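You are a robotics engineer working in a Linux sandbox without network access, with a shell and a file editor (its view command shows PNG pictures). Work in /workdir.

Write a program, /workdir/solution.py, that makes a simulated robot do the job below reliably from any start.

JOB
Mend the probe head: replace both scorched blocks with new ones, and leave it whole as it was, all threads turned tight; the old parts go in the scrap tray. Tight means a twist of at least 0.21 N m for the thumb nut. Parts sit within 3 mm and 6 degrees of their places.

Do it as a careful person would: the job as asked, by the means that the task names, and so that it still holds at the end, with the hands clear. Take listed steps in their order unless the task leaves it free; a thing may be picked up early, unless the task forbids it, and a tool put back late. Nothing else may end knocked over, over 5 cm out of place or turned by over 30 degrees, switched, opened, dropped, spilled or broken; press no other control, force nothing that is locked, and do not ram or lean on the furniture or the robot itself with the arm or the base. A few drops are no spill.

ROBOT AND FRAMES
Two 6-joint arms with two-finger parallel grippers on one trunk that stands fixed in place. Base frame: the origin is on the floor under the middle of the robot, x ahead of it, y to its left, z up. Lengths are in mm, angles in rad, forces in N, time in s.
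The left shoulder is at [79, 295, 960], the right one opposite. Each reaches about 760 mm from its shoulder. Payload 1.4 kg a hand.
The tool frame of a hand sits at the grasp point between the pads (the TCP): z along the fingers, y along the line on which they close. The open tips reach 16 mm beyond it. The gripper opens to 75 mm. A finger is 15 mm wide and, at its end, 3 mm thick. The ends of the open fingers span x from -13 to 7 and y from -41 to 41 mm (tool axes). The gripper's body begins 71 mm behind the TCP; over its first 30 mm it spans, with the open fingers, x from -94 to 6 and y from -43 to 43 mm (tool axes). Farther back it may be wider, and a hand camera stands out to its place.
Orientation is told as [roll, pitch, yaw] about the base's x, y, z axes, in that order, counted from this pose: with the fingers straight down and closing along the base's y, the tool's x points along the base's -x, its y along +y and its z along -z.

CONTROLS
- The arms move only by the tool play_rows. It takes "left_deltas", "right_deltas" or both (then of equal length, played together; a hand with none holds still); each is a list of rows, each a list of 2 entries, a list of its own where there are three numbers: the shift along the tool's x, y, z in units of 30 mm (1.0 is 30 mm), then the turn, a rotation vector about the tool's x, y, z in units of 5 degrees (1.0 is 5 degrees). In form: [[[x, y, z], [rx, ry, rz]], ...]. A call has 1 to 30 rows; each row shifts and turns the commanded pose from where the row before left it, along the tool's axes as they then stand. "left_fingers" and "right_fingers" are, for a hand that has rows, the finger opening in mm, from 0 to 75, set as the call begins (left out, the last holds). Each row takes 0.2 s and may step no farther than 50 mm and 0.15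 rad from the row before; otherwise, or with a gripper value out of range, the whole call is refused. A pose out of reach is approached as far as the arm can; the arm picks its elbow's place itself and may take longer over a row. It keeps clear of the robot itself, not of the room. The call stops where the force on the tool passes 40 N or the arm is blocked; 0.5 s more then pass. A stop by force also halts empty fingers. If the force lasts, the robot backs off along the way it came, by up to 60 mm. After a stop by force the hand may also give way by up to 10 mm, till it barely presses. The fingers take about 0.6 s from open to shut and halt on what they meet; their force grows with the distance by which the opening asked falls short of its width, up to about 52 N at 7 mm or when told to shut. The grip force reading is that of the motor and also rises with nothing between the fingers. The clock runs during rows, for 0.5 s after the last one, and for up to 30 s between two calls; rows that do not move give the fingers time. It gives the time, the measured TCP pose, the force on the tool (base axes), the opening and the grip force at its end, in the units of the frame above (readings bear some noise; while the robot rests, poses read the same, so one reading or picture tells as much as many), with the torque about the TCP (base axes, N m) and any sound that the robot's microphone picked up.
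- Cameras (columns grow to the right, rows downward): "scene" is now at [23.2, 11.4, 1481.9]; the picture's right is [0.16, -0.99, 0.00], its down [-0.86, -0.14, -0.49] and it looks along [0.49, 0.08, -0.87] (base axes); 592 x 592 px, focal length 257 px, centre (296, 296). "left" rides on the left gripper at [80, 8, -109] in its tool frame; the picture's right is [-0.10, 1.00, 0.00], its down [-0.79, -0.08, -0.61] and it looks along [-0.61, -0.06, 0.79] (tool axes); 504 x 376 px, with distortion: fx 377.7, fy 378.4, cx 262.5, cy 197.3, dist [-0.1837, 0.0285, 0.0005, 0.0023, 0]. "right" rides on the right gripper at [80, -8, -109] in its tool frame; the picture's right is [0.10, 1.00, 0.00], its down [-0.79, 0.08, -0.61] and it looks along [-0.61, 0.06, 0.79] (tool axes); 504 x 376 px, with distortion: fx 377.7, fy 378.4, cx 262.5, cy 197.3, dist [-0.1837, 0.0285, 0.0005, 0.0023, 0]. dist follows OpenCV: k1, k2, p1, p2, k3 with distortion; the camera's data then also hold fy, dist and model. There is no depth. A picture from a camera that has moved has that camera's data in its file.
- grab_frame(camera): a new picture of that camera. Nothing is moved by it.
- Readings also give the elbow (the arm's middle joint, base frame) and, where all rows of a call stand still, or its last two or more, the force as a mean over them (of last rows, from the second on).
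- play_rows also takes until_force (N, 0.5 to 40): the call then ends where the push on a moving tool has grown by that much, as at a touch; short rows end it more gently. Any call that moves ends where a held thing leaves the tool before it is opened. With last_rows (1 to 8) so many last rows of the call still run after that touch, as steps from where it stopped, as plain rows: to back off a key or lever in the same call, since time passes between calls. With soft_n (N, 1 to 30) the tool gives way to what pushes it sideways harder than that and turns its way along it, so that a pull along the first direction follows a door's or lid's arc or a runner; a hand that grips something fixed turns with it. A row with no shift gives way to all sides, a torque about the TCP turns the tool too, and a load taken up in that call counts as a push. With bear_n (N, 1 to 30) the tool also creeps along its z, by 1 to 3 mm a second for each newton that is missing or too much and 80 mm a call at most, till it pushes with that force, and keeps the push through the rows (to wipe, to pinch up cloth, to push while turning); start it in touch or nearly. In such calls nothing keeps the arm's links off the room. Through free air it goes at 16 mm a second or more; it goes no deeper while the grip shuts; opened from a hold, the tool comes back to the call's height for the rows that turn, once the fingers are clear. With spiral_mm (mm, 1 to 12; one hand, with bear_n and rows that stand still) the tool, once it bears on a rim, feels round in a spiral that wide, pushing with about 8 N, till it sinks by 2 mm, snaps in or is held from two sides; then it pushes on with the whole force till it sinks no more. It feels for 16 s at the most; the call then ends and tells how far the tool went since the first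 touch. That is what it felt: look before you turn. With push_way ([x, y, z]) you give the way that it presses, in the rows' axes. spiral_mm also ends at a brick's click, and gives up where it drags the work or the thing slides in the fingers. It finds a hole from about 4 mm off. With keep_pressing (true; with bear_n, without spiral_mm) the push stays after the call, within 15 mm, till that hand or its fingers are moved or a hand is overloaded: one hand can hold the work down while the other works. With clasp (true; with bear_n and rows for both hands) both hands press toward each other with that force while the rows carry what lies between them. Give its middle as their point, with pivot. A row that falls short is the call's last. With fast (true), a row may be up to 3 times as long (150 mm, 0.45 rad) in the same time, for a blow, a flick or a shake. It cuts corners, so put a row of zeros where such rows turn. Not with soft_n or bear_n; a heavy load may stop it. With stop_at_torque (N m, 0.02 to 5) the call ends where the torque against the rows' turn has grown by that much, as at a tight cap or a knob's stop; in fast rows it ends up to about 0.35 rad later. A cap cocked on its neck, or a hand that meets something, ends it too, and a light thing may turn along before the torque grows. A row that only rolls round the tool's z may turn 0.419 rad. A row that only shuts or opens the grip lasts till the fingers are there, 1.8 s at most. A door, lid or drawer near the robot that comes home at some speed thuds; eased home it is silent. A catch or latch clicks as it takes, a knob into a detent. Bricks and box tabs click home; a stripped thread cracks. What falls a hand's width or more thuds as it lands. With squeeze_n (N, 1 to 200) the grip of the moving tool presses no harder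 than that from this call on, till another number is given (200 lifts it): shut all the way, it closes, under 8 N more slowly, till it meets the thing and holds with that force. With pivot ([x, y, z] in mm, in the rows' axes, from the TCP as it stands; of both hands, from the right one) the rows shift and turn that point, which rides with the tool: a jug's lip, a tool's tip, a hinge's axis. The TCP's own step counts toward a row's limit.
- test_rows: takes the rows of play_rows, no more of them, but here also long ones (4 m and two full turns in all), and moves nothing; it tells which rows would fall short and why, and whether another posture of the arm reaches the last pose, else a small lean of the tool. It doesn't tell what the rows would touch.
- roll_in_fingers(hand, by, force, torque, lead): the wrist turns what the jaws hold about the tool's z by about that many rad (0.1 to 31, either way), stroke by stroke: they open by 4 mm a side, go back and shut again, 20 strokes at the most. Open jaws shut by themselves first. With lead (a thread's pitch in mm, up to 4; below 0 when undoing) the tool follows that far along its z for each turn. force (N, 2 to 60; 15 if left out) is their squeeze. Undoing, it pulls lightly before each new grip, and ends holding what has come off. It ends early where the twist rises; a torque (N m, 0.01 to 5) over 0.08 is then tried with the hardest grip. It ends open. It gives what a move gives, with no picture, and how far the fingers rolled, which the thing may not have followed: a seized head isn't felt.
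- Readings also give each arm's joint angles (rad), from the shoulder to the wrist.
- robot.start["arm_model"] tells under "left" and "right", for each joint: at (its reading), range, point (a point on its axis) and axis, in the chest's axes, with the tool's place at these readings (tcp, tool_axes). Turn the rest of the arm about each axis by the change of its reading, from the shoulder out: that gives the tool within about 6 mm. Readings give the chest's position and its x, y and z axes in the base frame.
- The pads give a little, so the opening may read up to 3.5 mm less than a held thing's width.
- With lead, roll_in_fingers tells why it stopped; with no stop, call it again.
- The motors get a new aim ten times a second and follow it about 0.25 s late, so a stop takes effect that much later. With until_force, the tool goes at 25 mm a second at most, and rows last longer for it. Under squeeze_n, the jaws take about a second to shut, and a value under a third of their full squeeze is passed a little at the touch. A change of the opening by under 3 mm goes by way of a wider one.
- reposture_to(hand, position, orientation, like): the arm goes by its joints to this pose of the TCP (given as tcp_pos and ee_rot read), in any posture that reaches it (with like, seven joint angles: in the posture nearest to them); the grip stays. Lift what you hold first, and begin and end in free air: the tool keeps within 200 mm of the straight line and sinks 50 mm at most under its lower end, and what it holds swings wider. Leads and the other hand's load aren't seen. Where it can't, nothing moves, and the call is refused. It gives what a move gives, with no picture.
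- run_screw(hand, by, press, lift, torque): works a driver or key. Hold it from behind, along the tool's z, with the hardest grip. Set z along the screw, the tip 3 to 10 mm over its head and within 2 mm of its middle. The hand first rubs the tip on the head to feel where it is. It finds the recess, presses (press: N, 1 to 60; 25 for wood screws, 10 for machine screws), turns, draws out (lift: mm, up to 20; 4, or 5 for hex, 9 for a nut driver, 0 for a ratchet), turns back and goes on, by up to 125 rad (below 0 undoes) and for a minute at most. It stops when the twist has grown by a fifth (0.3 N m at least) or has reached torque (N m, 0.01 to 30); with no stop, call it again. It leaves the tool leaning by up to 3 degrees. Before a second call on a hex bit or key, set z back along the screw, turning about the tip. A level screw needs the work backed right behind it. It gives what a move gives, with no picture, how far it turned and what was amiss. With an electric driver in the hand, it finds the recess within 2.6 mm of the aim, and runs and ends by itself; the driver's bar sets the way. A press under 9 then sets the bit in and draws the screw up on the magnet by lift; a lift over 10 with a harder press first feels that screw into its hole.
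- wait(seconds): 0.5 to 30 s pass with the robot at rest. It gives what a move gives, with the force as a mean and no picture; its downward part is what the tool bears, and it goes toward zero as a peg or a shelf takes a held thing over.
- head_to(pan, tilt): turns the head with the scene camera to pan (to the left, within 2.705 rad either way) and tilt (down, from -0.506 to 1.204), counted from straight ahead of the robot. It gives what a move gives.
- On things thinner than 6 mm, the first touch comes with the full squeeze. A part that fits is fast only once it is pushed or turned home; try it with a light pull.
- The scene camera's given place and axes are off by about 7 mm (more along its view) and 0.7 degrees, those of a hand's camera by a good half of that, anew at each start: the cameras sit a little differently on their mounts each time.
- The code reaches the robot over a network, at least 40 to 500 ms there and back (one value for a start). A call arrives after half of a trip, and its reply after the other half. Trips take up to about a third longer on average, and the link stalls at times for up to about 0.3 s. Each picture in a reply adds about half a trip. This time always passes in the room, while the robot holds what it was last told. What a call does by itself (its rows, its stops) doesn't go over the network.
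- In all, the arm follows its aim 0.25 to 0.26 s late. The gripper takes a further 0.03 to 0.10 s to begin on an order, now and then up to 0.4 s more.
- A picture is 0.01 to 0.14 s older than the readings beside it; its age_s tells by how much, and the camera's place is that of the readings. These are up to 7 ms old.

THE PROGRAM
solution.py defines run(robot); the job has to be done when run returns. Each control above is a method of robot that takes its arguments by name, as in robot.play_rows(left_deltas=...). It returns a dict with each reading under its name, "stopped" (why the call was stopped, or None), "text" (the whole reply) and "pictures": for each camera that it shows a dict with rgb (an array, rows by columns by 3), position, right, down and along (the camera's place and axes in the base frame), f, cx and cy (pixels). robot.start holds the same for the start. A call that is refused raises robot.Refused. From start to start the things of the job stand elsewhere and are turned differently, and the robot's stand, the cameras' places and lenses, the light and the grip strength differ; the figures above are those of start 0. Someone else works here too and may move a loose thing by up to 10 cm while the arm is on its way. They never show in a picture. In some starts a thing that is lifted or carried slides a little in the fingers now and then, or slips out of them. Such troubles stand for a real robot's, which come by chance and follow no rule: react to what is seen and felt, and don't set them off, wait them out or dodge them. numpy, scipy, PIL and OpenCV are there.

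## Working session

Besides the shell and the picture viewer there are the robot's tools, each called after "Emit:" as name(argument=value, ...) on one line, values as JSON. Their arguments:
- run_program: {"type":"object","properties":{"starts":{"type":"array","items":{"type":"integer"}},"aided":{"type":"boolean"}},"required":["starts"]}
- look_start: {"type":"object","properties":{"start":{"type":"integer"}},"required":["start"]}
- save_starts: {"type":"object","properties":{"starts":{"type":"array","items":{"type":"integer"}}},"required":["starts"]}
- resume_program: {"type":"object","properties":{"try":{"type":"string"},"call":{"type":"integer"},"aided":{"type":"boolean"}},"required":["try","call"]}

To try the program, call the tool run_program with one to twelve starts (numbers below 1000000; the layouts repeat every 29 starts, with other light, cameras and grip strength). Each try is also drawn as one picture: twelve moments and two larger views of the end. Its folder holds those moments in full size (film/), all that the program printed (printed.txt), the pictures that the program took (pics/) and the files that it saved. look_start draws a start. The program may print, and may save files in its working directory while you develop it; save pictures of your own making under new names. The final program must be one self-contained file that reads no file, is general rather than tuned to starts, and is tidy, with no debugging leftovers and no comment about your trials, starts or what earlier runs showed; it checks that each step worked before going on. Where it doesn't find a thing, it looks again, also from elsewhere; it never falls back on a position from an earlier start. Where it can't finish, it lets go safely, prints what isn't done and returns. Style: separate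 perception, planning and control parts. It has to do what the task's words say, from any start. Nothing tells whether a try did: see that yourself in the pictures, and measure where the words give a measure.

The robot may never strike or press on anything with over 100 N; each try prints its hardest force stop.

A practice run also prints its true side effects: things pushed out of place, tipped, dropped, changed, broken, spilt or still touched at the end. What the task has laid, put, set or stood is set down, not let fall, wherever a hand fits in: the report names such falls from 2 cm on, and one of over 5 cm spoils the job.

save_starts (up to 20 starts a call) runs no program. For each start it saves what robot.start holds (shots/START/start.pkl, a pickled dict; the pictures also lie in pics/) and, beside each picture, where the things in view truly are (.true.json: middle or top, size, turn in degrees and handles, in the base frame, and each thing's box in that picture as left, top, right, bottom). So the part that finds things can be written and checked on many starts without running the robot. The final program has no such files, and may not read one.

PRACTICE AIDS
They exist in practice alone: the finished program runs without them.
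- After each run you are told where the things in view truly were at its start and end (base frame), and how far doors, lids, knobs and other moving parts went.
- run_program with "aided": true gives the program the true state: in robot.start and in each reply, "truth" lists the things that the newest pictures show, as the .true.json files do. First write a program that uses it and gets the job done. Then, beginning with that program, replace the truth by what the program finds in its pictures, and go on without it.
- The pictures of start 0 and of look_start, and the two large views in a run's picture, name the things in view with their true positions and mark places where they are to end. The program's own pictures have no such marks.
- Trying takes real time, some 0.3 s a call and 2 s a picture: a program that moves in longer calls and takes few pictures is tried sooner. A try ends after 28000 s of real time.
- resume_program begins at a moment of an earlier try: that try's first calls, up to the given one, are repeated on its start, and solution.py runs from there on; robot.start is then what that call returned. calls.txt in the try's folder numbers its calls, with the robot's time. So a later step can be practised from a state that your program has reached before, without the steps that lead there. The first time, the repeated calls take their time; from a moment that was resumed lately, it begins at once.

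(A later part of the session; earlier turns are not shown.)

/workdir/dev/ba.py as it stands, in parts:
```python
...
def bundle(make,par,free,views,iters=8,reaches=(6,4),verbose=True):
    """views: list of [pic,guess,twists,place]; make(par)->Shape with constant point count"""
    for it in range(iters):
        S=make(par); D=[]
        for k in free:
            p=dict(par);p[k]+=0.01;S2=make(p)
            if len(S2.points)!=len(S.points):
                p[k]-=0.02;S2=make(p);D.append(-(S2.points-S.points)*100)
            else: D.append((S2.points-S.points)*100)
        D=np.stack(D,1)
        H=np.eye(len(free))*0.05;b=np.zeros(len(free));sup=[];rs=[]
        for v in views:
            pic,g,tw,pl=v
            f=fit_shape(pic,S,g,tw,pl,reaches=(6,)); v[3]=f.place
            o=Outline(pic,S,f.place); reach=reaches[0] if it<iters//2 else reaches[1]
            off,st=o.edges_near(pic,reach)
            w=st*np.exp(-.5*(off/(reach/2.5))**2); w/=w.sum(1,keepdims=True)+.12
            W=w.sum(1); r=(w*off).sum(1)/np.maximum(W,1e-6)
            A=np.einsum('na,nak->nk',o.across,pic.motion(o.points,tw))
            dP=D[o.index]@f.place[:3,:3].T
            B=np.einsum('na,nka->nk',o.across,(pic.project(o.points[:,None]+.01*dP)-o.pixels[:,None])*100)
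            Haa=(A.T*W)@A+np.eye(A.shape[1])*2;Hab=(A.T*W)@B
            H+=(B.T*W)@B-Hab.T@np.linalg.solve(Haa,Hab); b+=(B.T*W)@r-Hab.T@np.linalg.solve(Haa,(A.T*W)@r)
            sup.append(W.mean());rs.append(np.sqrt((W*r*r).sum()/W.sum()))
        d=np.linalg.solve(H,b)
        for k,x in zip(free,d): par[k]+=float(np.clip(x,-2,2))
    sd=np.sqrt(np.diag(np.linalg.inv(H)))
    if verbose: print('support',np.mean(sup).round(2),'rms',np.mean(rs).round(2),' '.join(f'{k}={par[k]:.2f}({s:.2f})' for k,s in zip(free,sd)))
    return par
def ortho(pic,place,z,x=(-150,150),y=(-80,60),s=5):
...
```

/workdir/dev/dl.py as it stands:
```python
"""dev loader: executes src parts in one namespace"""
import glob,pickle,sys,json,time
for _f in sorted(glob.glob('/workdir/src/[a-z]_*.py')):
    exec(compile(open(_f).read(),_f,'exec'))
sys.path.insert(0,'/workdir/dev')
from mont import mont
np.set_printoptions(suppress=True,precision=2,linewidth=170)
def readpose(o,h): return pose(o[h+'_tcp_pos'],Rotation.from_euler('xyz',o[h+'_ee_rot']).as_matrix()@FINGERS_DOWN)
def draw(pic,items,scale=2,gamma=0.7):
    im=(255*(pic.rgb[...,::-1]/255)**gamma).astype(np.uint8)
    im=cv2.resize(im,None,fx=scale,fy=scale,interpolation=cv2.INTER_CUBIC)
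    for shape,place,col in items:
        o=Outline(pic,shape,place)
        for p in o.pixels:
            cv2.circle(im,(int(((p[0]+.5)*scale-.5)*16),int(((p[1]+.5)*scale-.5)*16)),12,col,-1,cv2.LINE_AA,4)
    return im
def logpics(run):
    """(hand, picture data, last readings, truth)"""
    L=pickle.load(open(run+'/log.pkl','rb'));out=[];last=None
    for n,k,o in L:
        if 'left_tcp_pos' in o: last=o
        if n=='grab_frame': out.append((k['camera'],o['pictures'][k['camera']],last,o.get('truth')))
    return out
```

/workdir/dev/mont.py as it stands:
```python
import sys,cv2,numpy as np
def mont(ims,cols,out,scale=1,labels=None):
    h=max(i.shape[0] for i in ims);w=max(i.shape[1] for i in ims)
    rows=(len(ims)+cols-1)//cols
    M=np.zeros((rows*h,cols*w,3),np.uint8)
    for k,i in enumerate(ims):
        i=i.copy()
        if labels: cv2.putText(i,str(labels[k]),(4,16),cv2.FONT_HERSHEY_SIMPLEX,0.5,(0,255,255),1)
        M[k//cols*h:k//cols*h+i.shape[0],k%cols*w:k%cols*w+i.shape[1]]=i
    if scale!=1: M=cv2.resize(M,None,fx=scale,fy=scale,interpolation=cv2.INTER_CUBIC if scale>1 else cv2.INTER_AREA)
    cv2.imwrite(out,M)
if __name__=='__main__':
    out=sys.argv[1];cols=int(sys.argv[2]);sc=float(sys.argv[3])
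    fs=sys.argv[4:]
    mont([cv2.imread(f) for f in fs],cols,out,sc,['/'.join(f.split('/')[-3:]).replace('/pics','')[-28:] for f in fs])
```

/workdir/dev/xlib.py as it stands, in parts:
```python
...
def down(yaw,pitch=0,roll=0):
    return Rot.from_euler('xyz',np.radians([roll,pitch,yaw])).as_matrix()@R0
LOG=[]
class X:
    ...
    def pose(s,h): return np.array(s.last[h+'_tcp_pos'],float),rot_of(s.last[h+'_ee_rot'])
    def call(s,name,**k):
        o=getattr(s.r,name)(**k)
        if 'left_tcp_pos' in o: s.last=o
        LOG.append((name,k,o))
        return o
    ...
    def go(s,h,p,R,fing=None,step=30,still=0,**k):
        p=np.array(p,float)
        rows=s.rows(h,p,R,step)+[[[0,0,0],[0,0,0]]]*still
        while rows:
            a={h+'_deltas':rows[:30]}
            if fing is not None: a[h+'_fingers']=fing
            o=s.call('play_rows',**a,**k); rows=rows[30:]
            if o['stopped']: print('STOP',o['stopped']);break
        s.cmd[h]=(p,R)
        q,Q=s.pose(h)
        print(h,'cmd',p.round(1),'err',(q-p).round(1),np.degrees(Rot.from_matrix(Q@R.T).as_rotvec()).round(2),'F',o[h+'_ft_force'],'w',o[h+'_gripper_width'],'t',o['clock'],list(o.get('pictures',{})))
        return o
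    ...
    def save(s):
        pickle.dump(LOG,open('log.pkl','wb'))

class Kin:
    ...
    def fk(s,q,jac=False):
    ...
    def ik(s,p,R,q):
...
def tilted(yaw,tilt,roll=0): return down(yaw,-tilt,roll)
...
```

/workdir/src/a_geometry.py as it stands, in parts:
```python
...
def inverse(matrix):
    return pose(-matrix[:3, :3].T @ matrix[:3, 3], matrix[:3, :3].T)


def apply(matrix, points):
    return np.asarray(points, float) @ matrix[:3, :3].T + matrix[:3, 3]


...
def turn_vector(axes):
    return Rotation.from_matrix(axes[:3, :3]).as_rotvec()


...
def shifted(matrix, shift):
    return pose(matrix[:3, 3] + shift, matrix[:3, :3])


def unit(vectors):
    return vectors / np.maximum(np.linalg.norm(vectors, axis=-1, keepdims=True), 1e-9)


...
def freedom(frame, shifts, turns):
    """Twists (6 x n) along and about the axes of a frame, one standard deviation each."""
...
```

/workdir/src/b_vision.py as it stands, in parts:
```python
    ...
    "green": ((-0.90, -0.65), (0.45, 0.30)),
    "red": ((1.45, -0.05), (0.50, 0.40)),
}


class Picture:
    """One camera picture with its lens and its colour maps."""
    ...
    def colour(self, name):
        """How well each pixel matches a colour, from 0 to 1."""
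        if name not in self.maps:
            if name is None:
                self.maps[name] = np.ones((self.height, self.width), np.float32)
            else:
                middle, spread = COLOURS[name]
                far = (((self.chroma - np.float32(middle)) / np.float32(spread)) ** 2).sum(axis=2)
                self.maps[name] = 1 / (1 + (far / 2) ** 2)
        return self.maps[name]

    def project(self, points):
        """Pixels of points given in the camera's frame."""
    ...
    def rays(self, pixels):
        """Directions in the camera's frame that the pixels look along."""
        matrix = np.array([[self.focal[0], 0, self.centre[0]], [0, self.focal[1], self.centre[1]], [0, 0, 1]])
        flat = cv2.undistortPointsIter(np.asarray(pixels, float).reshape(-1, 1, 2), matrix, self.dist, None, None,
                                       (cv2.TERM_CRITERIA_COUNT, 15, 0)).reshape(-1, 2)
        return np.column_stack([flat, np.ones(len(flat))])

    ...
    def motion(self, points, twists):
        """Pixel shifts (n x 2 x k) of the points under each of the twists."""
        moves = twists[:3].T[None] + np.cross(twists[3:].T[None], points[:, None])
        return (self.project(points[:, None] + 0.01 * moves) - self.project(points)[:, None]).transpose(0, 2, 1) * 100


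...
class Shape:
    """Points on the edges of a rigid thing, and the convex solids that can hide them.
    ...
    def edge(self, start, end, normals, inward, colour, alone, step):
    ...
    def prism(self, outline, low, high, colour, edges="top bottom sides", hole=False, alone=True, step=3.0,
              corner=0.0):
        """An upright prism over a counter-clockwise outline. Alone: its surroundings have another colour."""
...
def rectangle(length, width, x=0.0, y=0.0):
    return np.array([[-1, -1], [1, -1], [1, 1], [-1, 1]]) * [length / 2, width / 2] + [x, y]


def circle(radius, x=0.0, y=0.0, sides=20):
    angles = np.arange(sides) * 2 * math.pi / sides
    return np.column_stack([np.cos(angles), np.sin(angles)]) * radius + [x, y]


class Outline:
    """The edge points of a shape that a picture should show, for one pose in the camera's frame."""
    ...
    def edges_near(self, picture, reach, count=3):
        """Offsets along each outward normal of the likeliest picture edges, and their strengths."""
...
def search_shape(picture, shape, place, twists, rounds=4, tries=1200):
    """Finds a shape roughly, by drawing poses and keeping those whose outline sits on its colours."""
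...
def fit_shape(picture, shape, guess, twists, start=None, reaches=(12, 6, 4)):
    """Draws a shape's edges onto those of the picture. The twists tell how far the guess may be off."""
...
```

View /workdir/v/a.png

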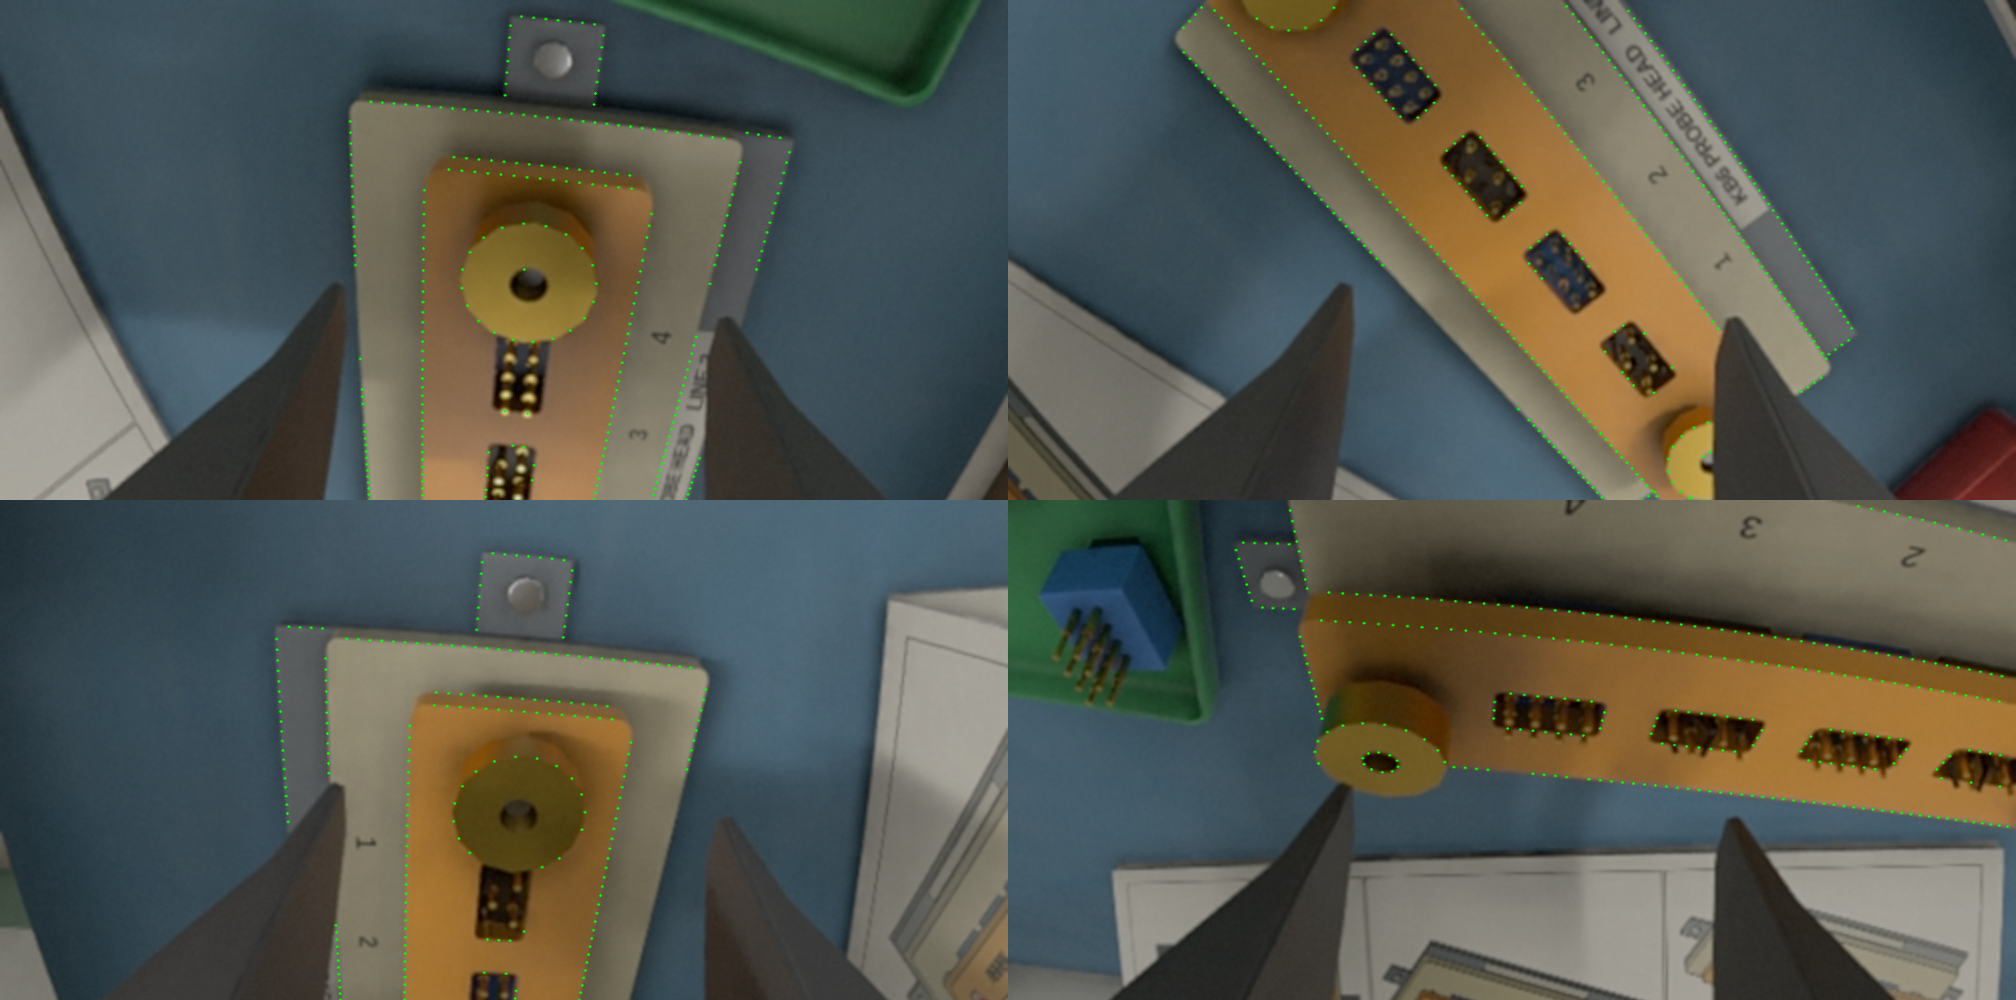

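```bash
cd /workdir
python3 - <<'E'
import cv2,numpy as np,glob
fs=sorted(glob.glob('runs/005_start23/pics/0*_right.png'))[1:29]
A=np.stack([cv2.imread(f) for f in fs]).astype(np.float32)
m=np.percentile(A,75,axis=0)[130:]
def grid(im,s,y0):
    im=(255*np.clip(im/160,0,1)**.8).astype(np.uint8); im=cv2.resize(im,None,fx=s,fy=s,interpolation=cv2.INTER_CUBIC)
    for x in range(0,504,20):
        for y in range(140,376,20):
            c=(int((x+.5)*s),int((y-y0+.5)*s)); cv2.circle(im,c,2 if x%100==0 or y%100==0 else 1,(0,0,255) if x%100==0 or y%100==0 else (255,255,0),-1)
    return im
o=grid(m,4,130)
b=[cv2.imread(f'runs/005_start23/pics/{n}_right.png')[130:].astype(np.float32) for n in('069','073')]
cv2.imwrite('v/a.png',np.vstack([o,np.hstack([grid(x,2,130) for x in b])]))
E
```

```text
(no output)
```

View /workdir/v/a.png

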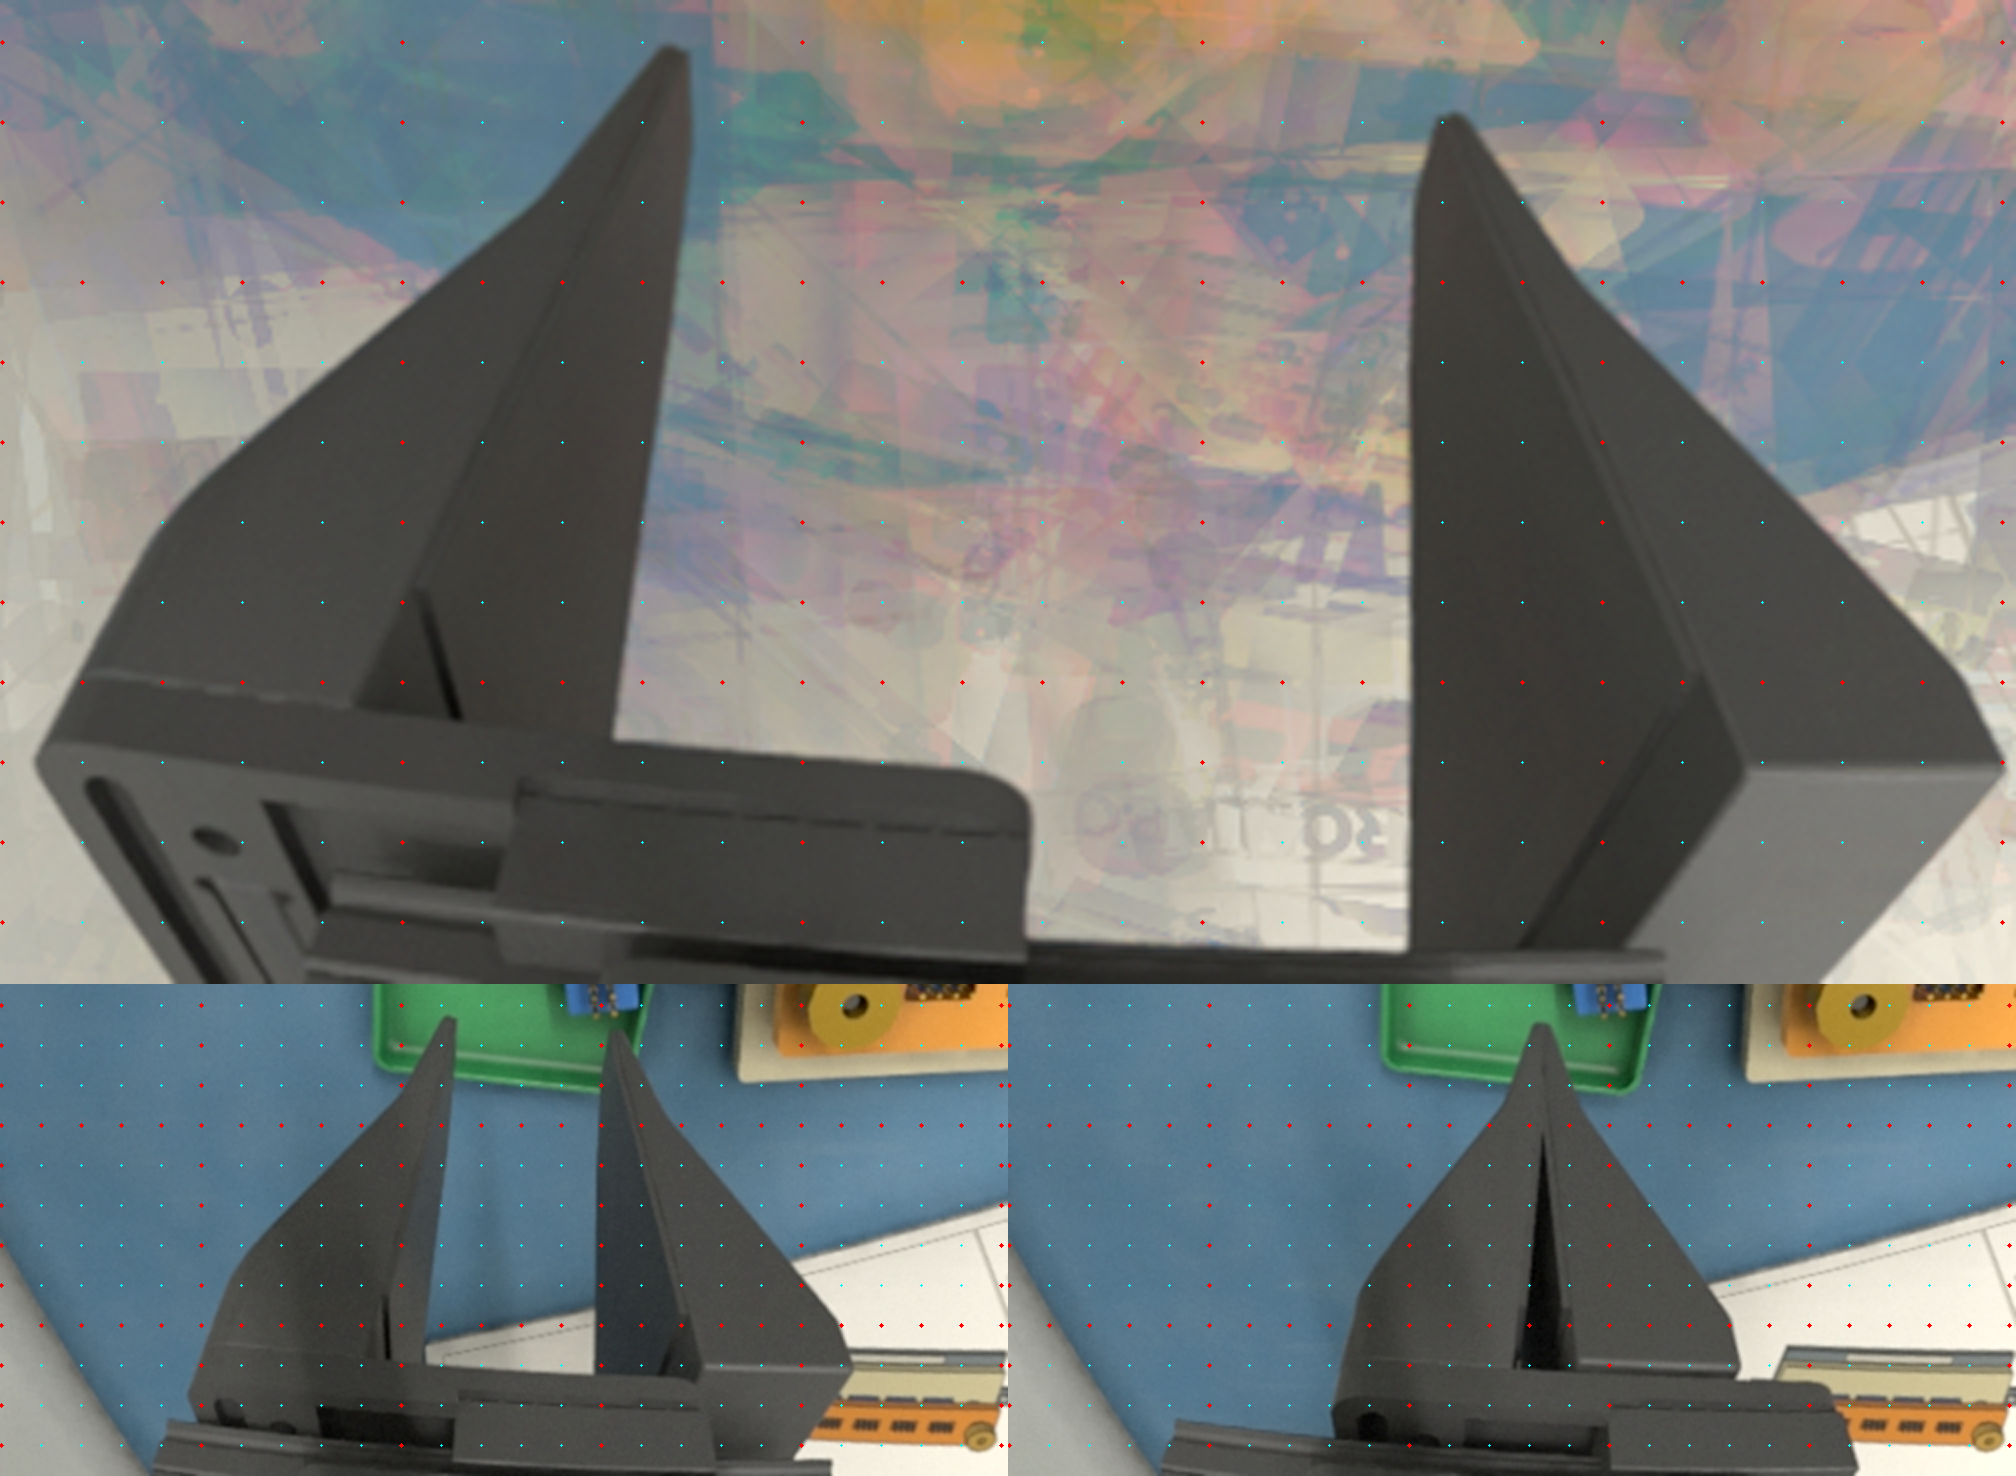

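```bash
cd /workdir; cat > dev/t4.py <<'E'
from ba import *
L=logpics('runs/005_start23')
h,d,o,t=L[-3];pic=Picture(d);M=inverse(readpose(o,h))@pic.given_pose
print(M)
Ms={'left':[],'right':[]}
for s in range(29):
    st=pickle.load(open(f'shots/{s}/start.pkl','rb'))
    for h in Ms: Ms[h].append(inverse(readpose(st,h))@Picture(st['pictures'][h]).given_pose)
for h in Ms: print(h,np.mean(Ms[h],0).round(4).tolist(),np.std(Ms[h],0).max())
M=np.mean(Ms['right'],0)
def tri(a,b,sgn):
    r=pic.rays([a,b])@M[:3,:3].T
    s=np.linalg.lstsq(np.c_[r[0],-r[1]],np.array([0,sgn*22.5,0]),rcond=None)[0]
    return M[:3,3]+r[0]*s[0]-[0,sgn*37.5,0]
for n,a,b,s in [('Ltipo',(163.8,142),(221,147),-1),('Ltipi',(171.5,142.5),(228,147.5),-1),('Lkink',(134.5,179.5),(203,186.5),-1),('L2',(47,253.8),(122,266),-1),('L3',(37,265.8),(115.5,277.5),-1),('L4',(8.3,320),(93.5,335),-1),('Lbend',(172.8,169.5),(227,175),-1),('Lbase',(152.8,314.5),(212.5,317.5),-1),('rack',(243,322),(339.5,328.5),-1),
 ('Rtipi',(358.8,159),(303.5,153),1),('Rtipo',(365.8,158.5),(309.5,153),1),('Rkink',(393.3,198.3),(333.5,195),1),('R2',(490.8,300.8),(418.5,300),1),('R3',(500.8,322),(426,320),1),('Rbend',(353.3,180.8),(299.5,177.5),1)]:
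    print(n,tri(a,b,s))
ims=[cv2.imread(f'shots/{s}/pics/000_{h}.png')[120:] for s in (1,2,3) for h in ('left','right')]
mont(ims,4,'v/a.png',0.8)
E
python3 dev/t4.py
```

```text
[[   0.1    -0.79   -0.61   80.06]
 [   1.      0.08    0.06   -8.29]
 [  -0.     -0.61    0.79 -108.74]
 [   0.      0.      0.      1.  ]]
left [[-0.0976, -0.787, -0.6092, 80.1719], [0.9952, -0.0773, -0.0596, 8.0524], [-0.0002, -0.6121, 0.7908, -109.8208], [0.0, 0.0, 0.0, 1.0]] 0.582712425906958
right [[0.0976, -0.787, -0.6091, 79.801], [0.9952, 0.0772, 0.0598, -7.9111], [-0.0001, -0.6121, 0.7908, -108.8596], [0.0, 0.0, 0.0, 1.0]] 0.9073266916603666
Ltipo [ 4.92 -1.75 18.64]
Ltipi [ 3.85  0.89 20.5 ]
Lkink [  7.6   -4.98 -10.98]
L2 [  1.5  -23.64 -40.73]
L3 [  2.99 -23.61 -46.65]
L4 [  1.97 -24.41 -63.71]
Lbend [-8.28  1.13 19.47]
Lbase [-41.74   0.19 -27.82]
rack [  5.79  32.37 -59.63]
Rtipi [ 4.88  0.56 18.22]
Rtipo [ 6.89  2.38 15.71]
Rkink [ 2.04 10.1  -2.46]
R2 [  5.07  25.42 -50.6 ]
R3 [  5.19  25.17 -57.82]
Rbend [-5.13  0.53 17.24]
```

View /workdir/v/a.png

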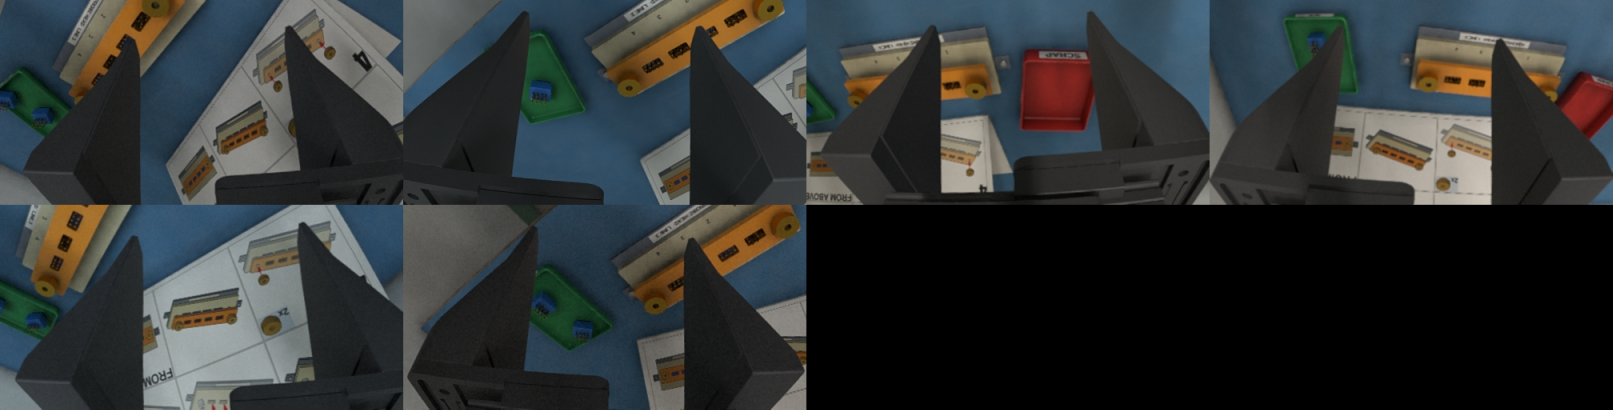

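```bash
cd /workdir; python3 - <<'E'
import re
s=open('src/b_vision.py').read()
s=s.replace('''    "red": ((1.45, -0.05), (0.50, 0.40)),
''','''    "red": ((1.45, -0.05), (0.50, 0.40)),
    "dark": ((0.02, -0.03), (0.22, 0.20)),
''')
s=s.replace('''                self.maps[name] = 1 / (1 + (far / 2) ** 2)
''','''                if name == "dark":
                    far = far + (self.smooth.mean(axis=2) / 65) ** 4
                self.maps[name] = 1 / (1 + (far / 2) ** 2)
''')
open('src/b_vision.py','w').write(s)
E
cat > dev/t5.py <<'E'
from ba import *
A=[(-41.7,0.2,-27.8),(-8.3,1,19.4),(3.9,0.9,20.4),(4.9,-1.8,18.6),(5,-7,-6),(3,-23.6,-42),(3,-23.6,-46.7),(2,-24.4,-63.7)]
B=[(-60,-0.5,-45),(-5.1,0.5,17.2),(4.9,0.6,18.2),(5.5,2.6,17.5),(4,9,-5),(5,25.4,-50.6),(5.2,25.2,-57.8)]
L=logpics('runs/005_start23')
h,d,o,t=L[-3];pic=Picture(d);M=inverse(readpose(o,h))@pic.given_pose
def onplane(px,y):
    r=M[:3,:3]@pic.rays([px])[0];return M[:3,3]+r*(y-M[1,3])/r[1]
B[0]=tuple(onplane((351.5,350),38)-[0,37.5,0]);print(B[0])
def make(p,w=75,mir=1):
    s=Shape()
    for n,P,sg in(('a',A,-1),('b',B,1)):
        V=np.array([[p[f'{n}{i}{c}'] for c in 'xyz'] for i in range(len(P))])+[0,sg*w/2,0]
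        mid=np.array([-5,sg*(w/2+6),-30])
        for i in range(len(V)-1):
            a,b=V[i]*[1,mir,1],V[i+1]*[1,mir,1]
            n0=np.linalg.norm(np.array(P[i])-P[i+1]);cnt=max(1,round(n0/2.5))
            s.edge(a,b,[[.6,0,-.8],[0,0,0]],[unit(mid*[1,mir,1]-(a+b)/2),UP],'dark',True,np.linalg.norm(a-b)/cnt)
    return s
par={f'{n}{i}{c}':float(v) for n,P in(('a',A),('b',B)) for i,q in enumerate(P) for c,v in zip('xyz',q)}
free=list(par)
V=[]
def add(d,o,h,w):
    pic=Picture(d);g=inverse(pic.given_pose)@readpose(o,h);tw=freedom(np.eye(4),3,.4*DEG)
    mir=1 if h=='right' else -1
    S=make(par,w,mir);pl=search_shape(pic,S,g,tw);f=fit_shape(pic,S,g,tw,pl)
    V.append([pic,g,tw,f.place,w,mir,f.support])
for s in range(29):
    st=pickle.load(open(f'shots/{s}/start.pkl','rb'))
    for h in('left','right'): add(st['pictures'][h],st,h,st[h+'_gripper_width'])
n0=len(V)
for h,d,o,t in L[-5:-1]: add(d,o,h,o[h+'_gripper_width'])
print(np.array([v[6] for v in V]))
tot=np.zeros(len(free))
for it in range(8):
    H=np.eye(len(free))*0.3;b=-0.3*tot;rs=[];cache={}
    Hs=np.zeros((6,6));Hsb=np.zeros((6,len(free)));bs=np.zeros(6)
    for i,v in enumerate(V):
        pic,g,tw,pl,w,mir,_=v
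        key=(round(w),mir)
        if key not in cache:
            S=make(par,round(w),mir);cache[key]=S,np.stack([(make({**par,k:par[k]+.01},round(w),mir).points-S.points)*100 for k in free],1)
        S,D=cache[key]
        if i<=n0: f=fit_shape(pic,S,g,tw,pl,reaches=(5,));v[3]=f.place;v[6]=f.support
        else: v[3]=V[n0][3]
        o=Outline(pic,S,v[3]);off,st=o.edges_near(pic,4)
        w=st*np.exp(-.5*(off/1.6)**2); w/=w.sum(1,keepdims=True)+.12
        W=w.sum(1); r=(w*off).sum(1)/np.maximum(W,1e-6)
        Am=np.einsum('na,nak->nk',o.across,pic.motion(o.points,tw))
        Bm=np.einsum('na,nka->nk',o.across,(pic.project(o.points[:,None]+.01*D[o.index]@v[3][:3,:3].T)-o.pixels[:,None])*100)
        rs.append(np.sqrt((W*r*r).sum()/W.sum()))
        if i>=n0: W=W*5
        H+=(Bm.T*W)@Bm;b+=(Bm.T*W)@r
        ch=v[3]@inverse(g);val=np.linalg.solve(tw,np.r_[ch[:3,3],turn_vector(ch)])
        Hs+=(Am.T*W)@Am;Hsb+=(Am.T*W)@Bm;bs+=(Am.T*W)@r
        if i<n0 or i==len(V)-1:
            Hs+=np.eye(6);bs-=val
            H-=Hsb.T@np.linalg.solve(Hs,Hsb);b-=Hsb.T@np.linalg.solve(Hs,bs);Hs*=0;Hsb*=0;bs*=0
    d=np.linalg.solve(H,b);tot+=d
    for k,x in zip(free,d): par[k]+=x
    print(it,np.mean(rs),np.abs(d).max())
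for n,P in(('a',A),('b',B)): print([[round(float(par[f'{n}{i}{c}']),1) for c in 'xyz'] for i in range(len(P))])
E_=np.array([np.r_[(v[3]@inverse(v[1]))[:3,3],turn_vector(v[3]@inverse(v[1]))/DEG] for v in V[:n0]])
print(E_.mean(0),E_.std(0));print(np.array([v[6] for v in V]))
print(np.array([(inverse(v[1])@v[3])[:3,3] for v in V[n0:]]))
mont([draw(V[i][0],[(make(par,V[i][4],V[i][5]),V[i][3],(0,255,0))],2)[220:] for i in (0,3,np.argmin([v[6] for v in V]),len(V)-1)],2,'v/a.png')
E
python3 dev/t5.py
```

```text
(np.float64(-45.86112369433715), np.float64(0.5), np.float64(-35.723330474603344))
[0.79 0.73 0.79 0.81 0.78 0.77 0.81 0.79 0.8  0.76 0.82 0.73 0.75 0.75 0.79 0.8  0.75 0.78 0.79 0.82 0.82 0.74 0.76 0.78 0.8  0.78 0.81 0.81 0.82 0.78 0.8  0.75 0.82
 0.78 0.8  0.8  0.77 0.74 0.81 0.72 0.81 0.82 0.41 0.79 0.79 0.77 0.81 0.78 0.79 0.76 0.81 0.72 0.81 0.42 0.77 0.77 0.81 0.78 0.79 0.77 0.74 0.69]
0 0.76791716 5.986049869767576
1 0.37454194 1.4651447005665377
2 0.33239236 1.2596030110185088
3 0.32381862 0.2321701304875846
4 0.31954807 0.16546329301604018
5 0.32231084 0.11934054721764543
6 0.32088727 0.12522493706208235
7 0.32150528 0.07247942727584794
[[-43.6, -1.4, -26.0], [-8.8, 0.3, 14.2], [3.9, -0.1, 18.4], [5.6, -2.5, 17.7], [5.5, -7.6, -10.3], [5.5, -22.3, -45.8], [4.1, -24.4, -49.6], [3.5, -24.8, -63.8]]
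[[-49.5, 2.2, -32.4], [-7.1, -0.1, 15.2], [5.5, 0.3, 17.5], [4.9, 3.6, 17.8], [6.0, 7.4, -10.2], [6.2, 24.9, -52.5], [4.8, 26.3, -57.4]]
[ 0.29  0.63 -0.96 -0.03 -0.04 -0.03] [2.4  2.27 4.57 0.17 0.13 0.22]
[0.84 0.84 0.85 0.87 0.86 0.86 0.85 0.86 0.87 0.87 0.86 0.81 0.78 0.86 0.83 0.88 0.87 0.86 0.85 0.87 0.87 0.82 0.84 0.85 0.85 0.86 0.86 0.87 0.87 0.87 0.82 0.82 0.88
 0.88 0.88 0.87 0.87 0.81 0.85 0.79 0.86 0.87 0.43 0.86 0.81 0.85 0.88 0.85 0.88 0.85 0.85 0.8  0.86 0.44 0.85 0.87 0.86 0.87 0.86 0.77 0.74 0.69]
[[-1.21  0.35  3.1 ]
 [-0.95  0.49  3.15]
 [-0.97  0.65  3.16]
 [-1.05  0.73  2.82]]
```

View /workdir/v/a.png

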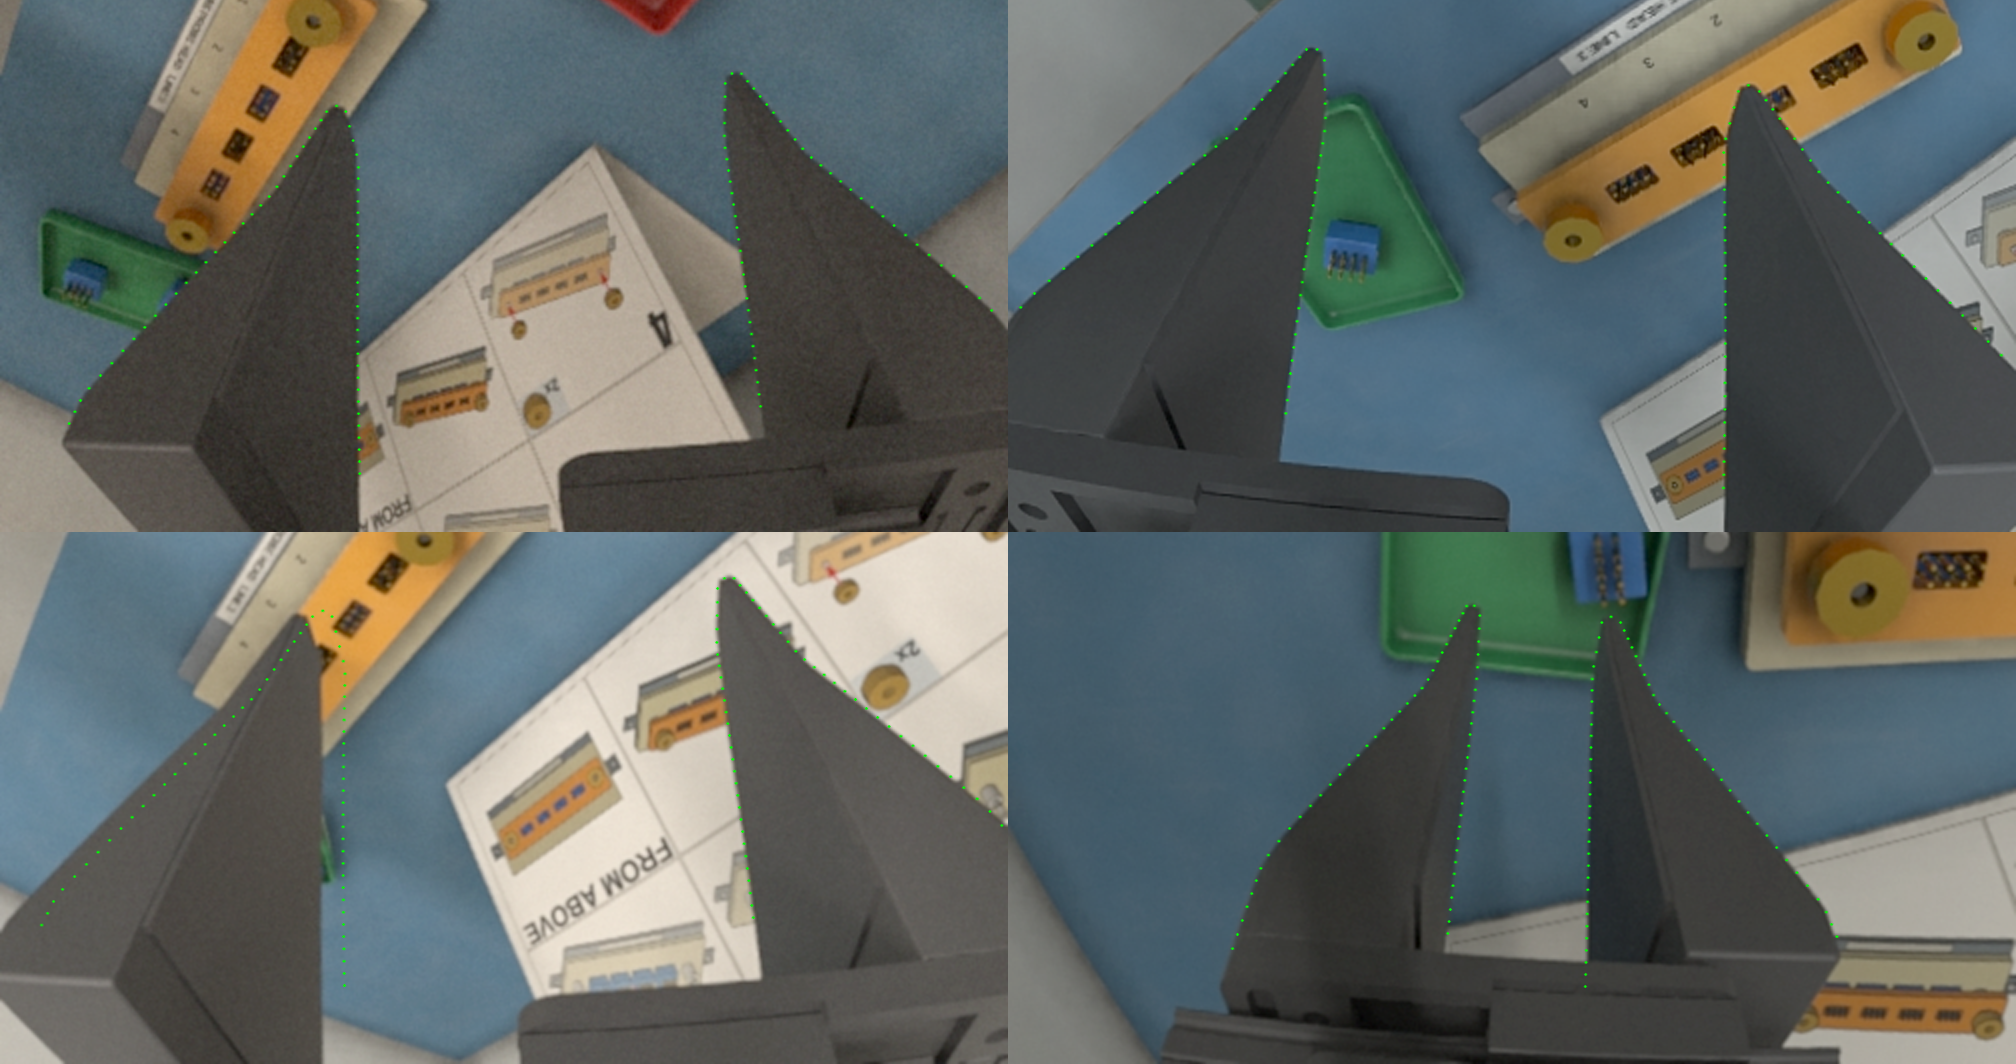

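```bash
cd /workdir; cat > src/c_models.py <<'E'
# =============================================================================
# Perception, part 2: the shapes of the parts and of the fingers
# The head's frame: x along the row of sockets, y away from its label, z up from the bench.
# Each loose part has its origin in the middle of its underside.
# =============================================================================

BENCH_Z = 720.0
BASE_TOP = 15.0
PLATE_SIZE = (224.0, 52.0, 8.0)
PLATE_SEAT = 33.0
NUT_RADIUS, NUT_HEIGHT = 15.0, 17.0
NUT_SEAT = 41.0
STUD_X = (-94.0, 94.0)
SOCKET_X = (-57.0, -19.0, 19.0, 57.0)
BLOCK_SIZE = (30.0, 24.0, 38.0)
BLOCK_SEAT = 8.0
FULL_OPENING = 75.0

# The outlines of the right hand's fingers as its camera sees them, when shut; the left hand is their mirror image.
FINGER_OUTLINES = (
    (-1, [[-43.6, -1.4, -26.0], [-8.8, 0.3, 14.2], [3.9, -0.1, 18.4], [5.6, -2.5, 17.7], [5.5, -7.6, -10.3],
          [5.5, -22.3, -45.8], [4.1, -24.4, -49.6], [3.5, -24.8, -63.8]],
     [[5.0, -26.0, -100.0], [5.0, 38.0, -100.0], [5.0, 38.0, -59.0], [5.0, -1.0, -59.0]]),
    (1, [[-49.5, 2.2, -32.4], [-7.1, -0.1, 15.2], [5.5, 0.3, 17.5], [4.9, 3.6, 17.8], [6.0, 7.4, -10.2],
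         [6.2, 24.9, -52.5], [4.8, 26.3, -57.4]],
     [[-60.0, 27.0, -70.0], [-70.0, 1.0, -60.0]]),
)


def base_shape():
    shape = Shape().prism(rectangle(236, 100), 6, BASE_TOP, "beige", "top", corner=4)
    shape.prism(rectangle(236, 115, 0, -7.5), 0, 5.7, "grey", "top", corner=2, step=4)
    return shape.prism(rectangle(280, 24), 0, 3, "grey", "top", corner=1)


def plate_shape():
    shape = Shape().prism(rectangle(*PLATE_SIZE[:2]), 0, PLATE_SIZE[2], "orange", "top bottom", corner=4)
    for x in SOCKET_X:
        shape.prism(rectangle(25.6, 13.6, x), 0, PLATE_SIZE[2], "orange", "top", hole=True, corner=2)
    return shape


def nut_shape():
    shape = Shape().prism(circle(NUT_RADIUS, sides=32), 0, NUT_HEIGHT, "brass", "top", alone=False)
    return shape.prism(circle(4.3, sides=12), 0, NUT_HEIGHT, "brass", "top", hole=True, alone=False)


def finger_polygons(side, opening):
    """For each finger, in the tool's frame: the corners of its clear outline and those of its root."""
    mirror = [1, 1 if side == "right" else -1, 1]
    return [[(np.array(corners) + [0, way * opening / 2, 0]) * mirror for corners in parts]
            for way, *parts in FINGER_OUTLINES]


def finger_shape(side, opening):
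    shape = Shape()
    for corners, _ in finger_polygons(side, opening):
        middle = corners.mean(axis=0)
        for start, end in zip(corners, corners[1:]):
            shape.edge(start, end, [[0.6, 0, -0.8], [0, 0, 0]], [unit(middle - (start + end) / 2), UP], "dark", True,
                       2.5)
    return shape


def hide_fingers(picture, side, opening, tool_in_camera):
    mask = np.zeros((picture.height, picture.width), np.uint8)
    for corners, root in finger_polygons(side, opening):
        ring = np.vstack([corners, root, corners[:1]])
        dense = np.concatenate([np.linspace(a, b, 6) for a, b in zip(ring, ring[1:])])
        cv2.fillPoly(mask, [np.rint(picture.project(apply(tool_in_camera, dense))).astype(np.int32)], 1)
    rail = picture.project(apply(tool_in_camera, [[0, 0, -70]]))[0, 1]
    mask[int(rail):] = 1
    picture.hidden = cv2.dilate(mask, np.ones((5, 5), np.uint8)) > 0


def find_tool(picture, side, opening, guess):
    """The tool's pose in the frame of its own camera, from the fingers' outlines."""
    shape = finger_shape(side, opening)
    twists = freedom(np.eye(4), (2.5, 2.5, 5), 0.3 * DEG)
    best = None
    for depth in (0, -8, 8, -15, 15):
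        rough = search_shape(picture, shape, shifted(guess, UP * depth), twists)
        fit = fit_shape(picture, shape, guess, twists, rough)
        best = fit if best is None or fit.support > best.support else best
        if best.support > 0.72:
            break
    return best
E
cat > solution.py <<'E'
import sys; sys.path.insert(0,'/workdir/dev')
from xlib import *
def jgo(x,h,K,q1):
    q0=np.array(x.last[h+'_joint angles']);n=int(np.abs(q1-q0).max()/0.07)+2
    rows=[];pc,Rc=x.pose(h)
    for t in np.linspace(0,1,n+1)[1:]:
        p,R=K.fk(q0+(q1-q0)*t)
        rows.append([(Rc.T@(p-pc)/30).tolist(),(Rot.from_matrix(Rc.T@R).as_rotvec()/np.radians(5)).tolist()]);pc,Rc=p,R
    while rows:
        o=x.call('play_rows',**{h+'_deltas':rows[:30]});rows=rows[30:]
        if o['stopped'] or 'reach' in o['text']: print('short',o['stopped']);break
def run(robot):
    x=X(robot);LOG.append(('start',{},robot.start))
    g=[t for t in robot.start['truth'] if t['name']=='guard plate'][0]
    c=np.array(g['centre']);a=np.radians(g['yaw']);u=np.array([np.cos(a),np.sin(a),0]);v=np.array([-u[1],u[0],0])
    rng=np.random.default_rng(1)
    Ks={h:Kin(robot.start['arm_model'][h]) for h in('left','right')}
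    park={h:Ks[h].ik(np.array([290,s*400,960]),down(s*20),Ks[h].at)[0] for h,s in(('left',1),('right',-1))}
    jgo(x,'left',Ks['left'],park['left'])
    for h,s in(('right',-1),('left',1)):
        K=Ks[h];P=[]
        while len(P)<16:
            p=c+u*rng.uniform(-100,100)+v*rng.uniform(-60,0)+[0,0,rng.uniform(60,130)]
            rad=np.degrees(np.arctan2(p[1]-s*300,p[0]-60));rel=rng.uniform(-105,105)
            q,e,m=K.ik(p,tilted(rad+rel,rng.uniform(-8,35 if abs(rel)<50 else 12),rng.uniform(-8,8)),K.at)
            if e<1 and m.min()>0.08: P.append(q)
        P.sort(key=lambda q:q[6])
        for q in P: jgo(x,h,K,q);x.pic(h)
        jgo(x,h,K,park[h])
    x.pic('scene')
    x.save()
E
```

```text
(no output)
```

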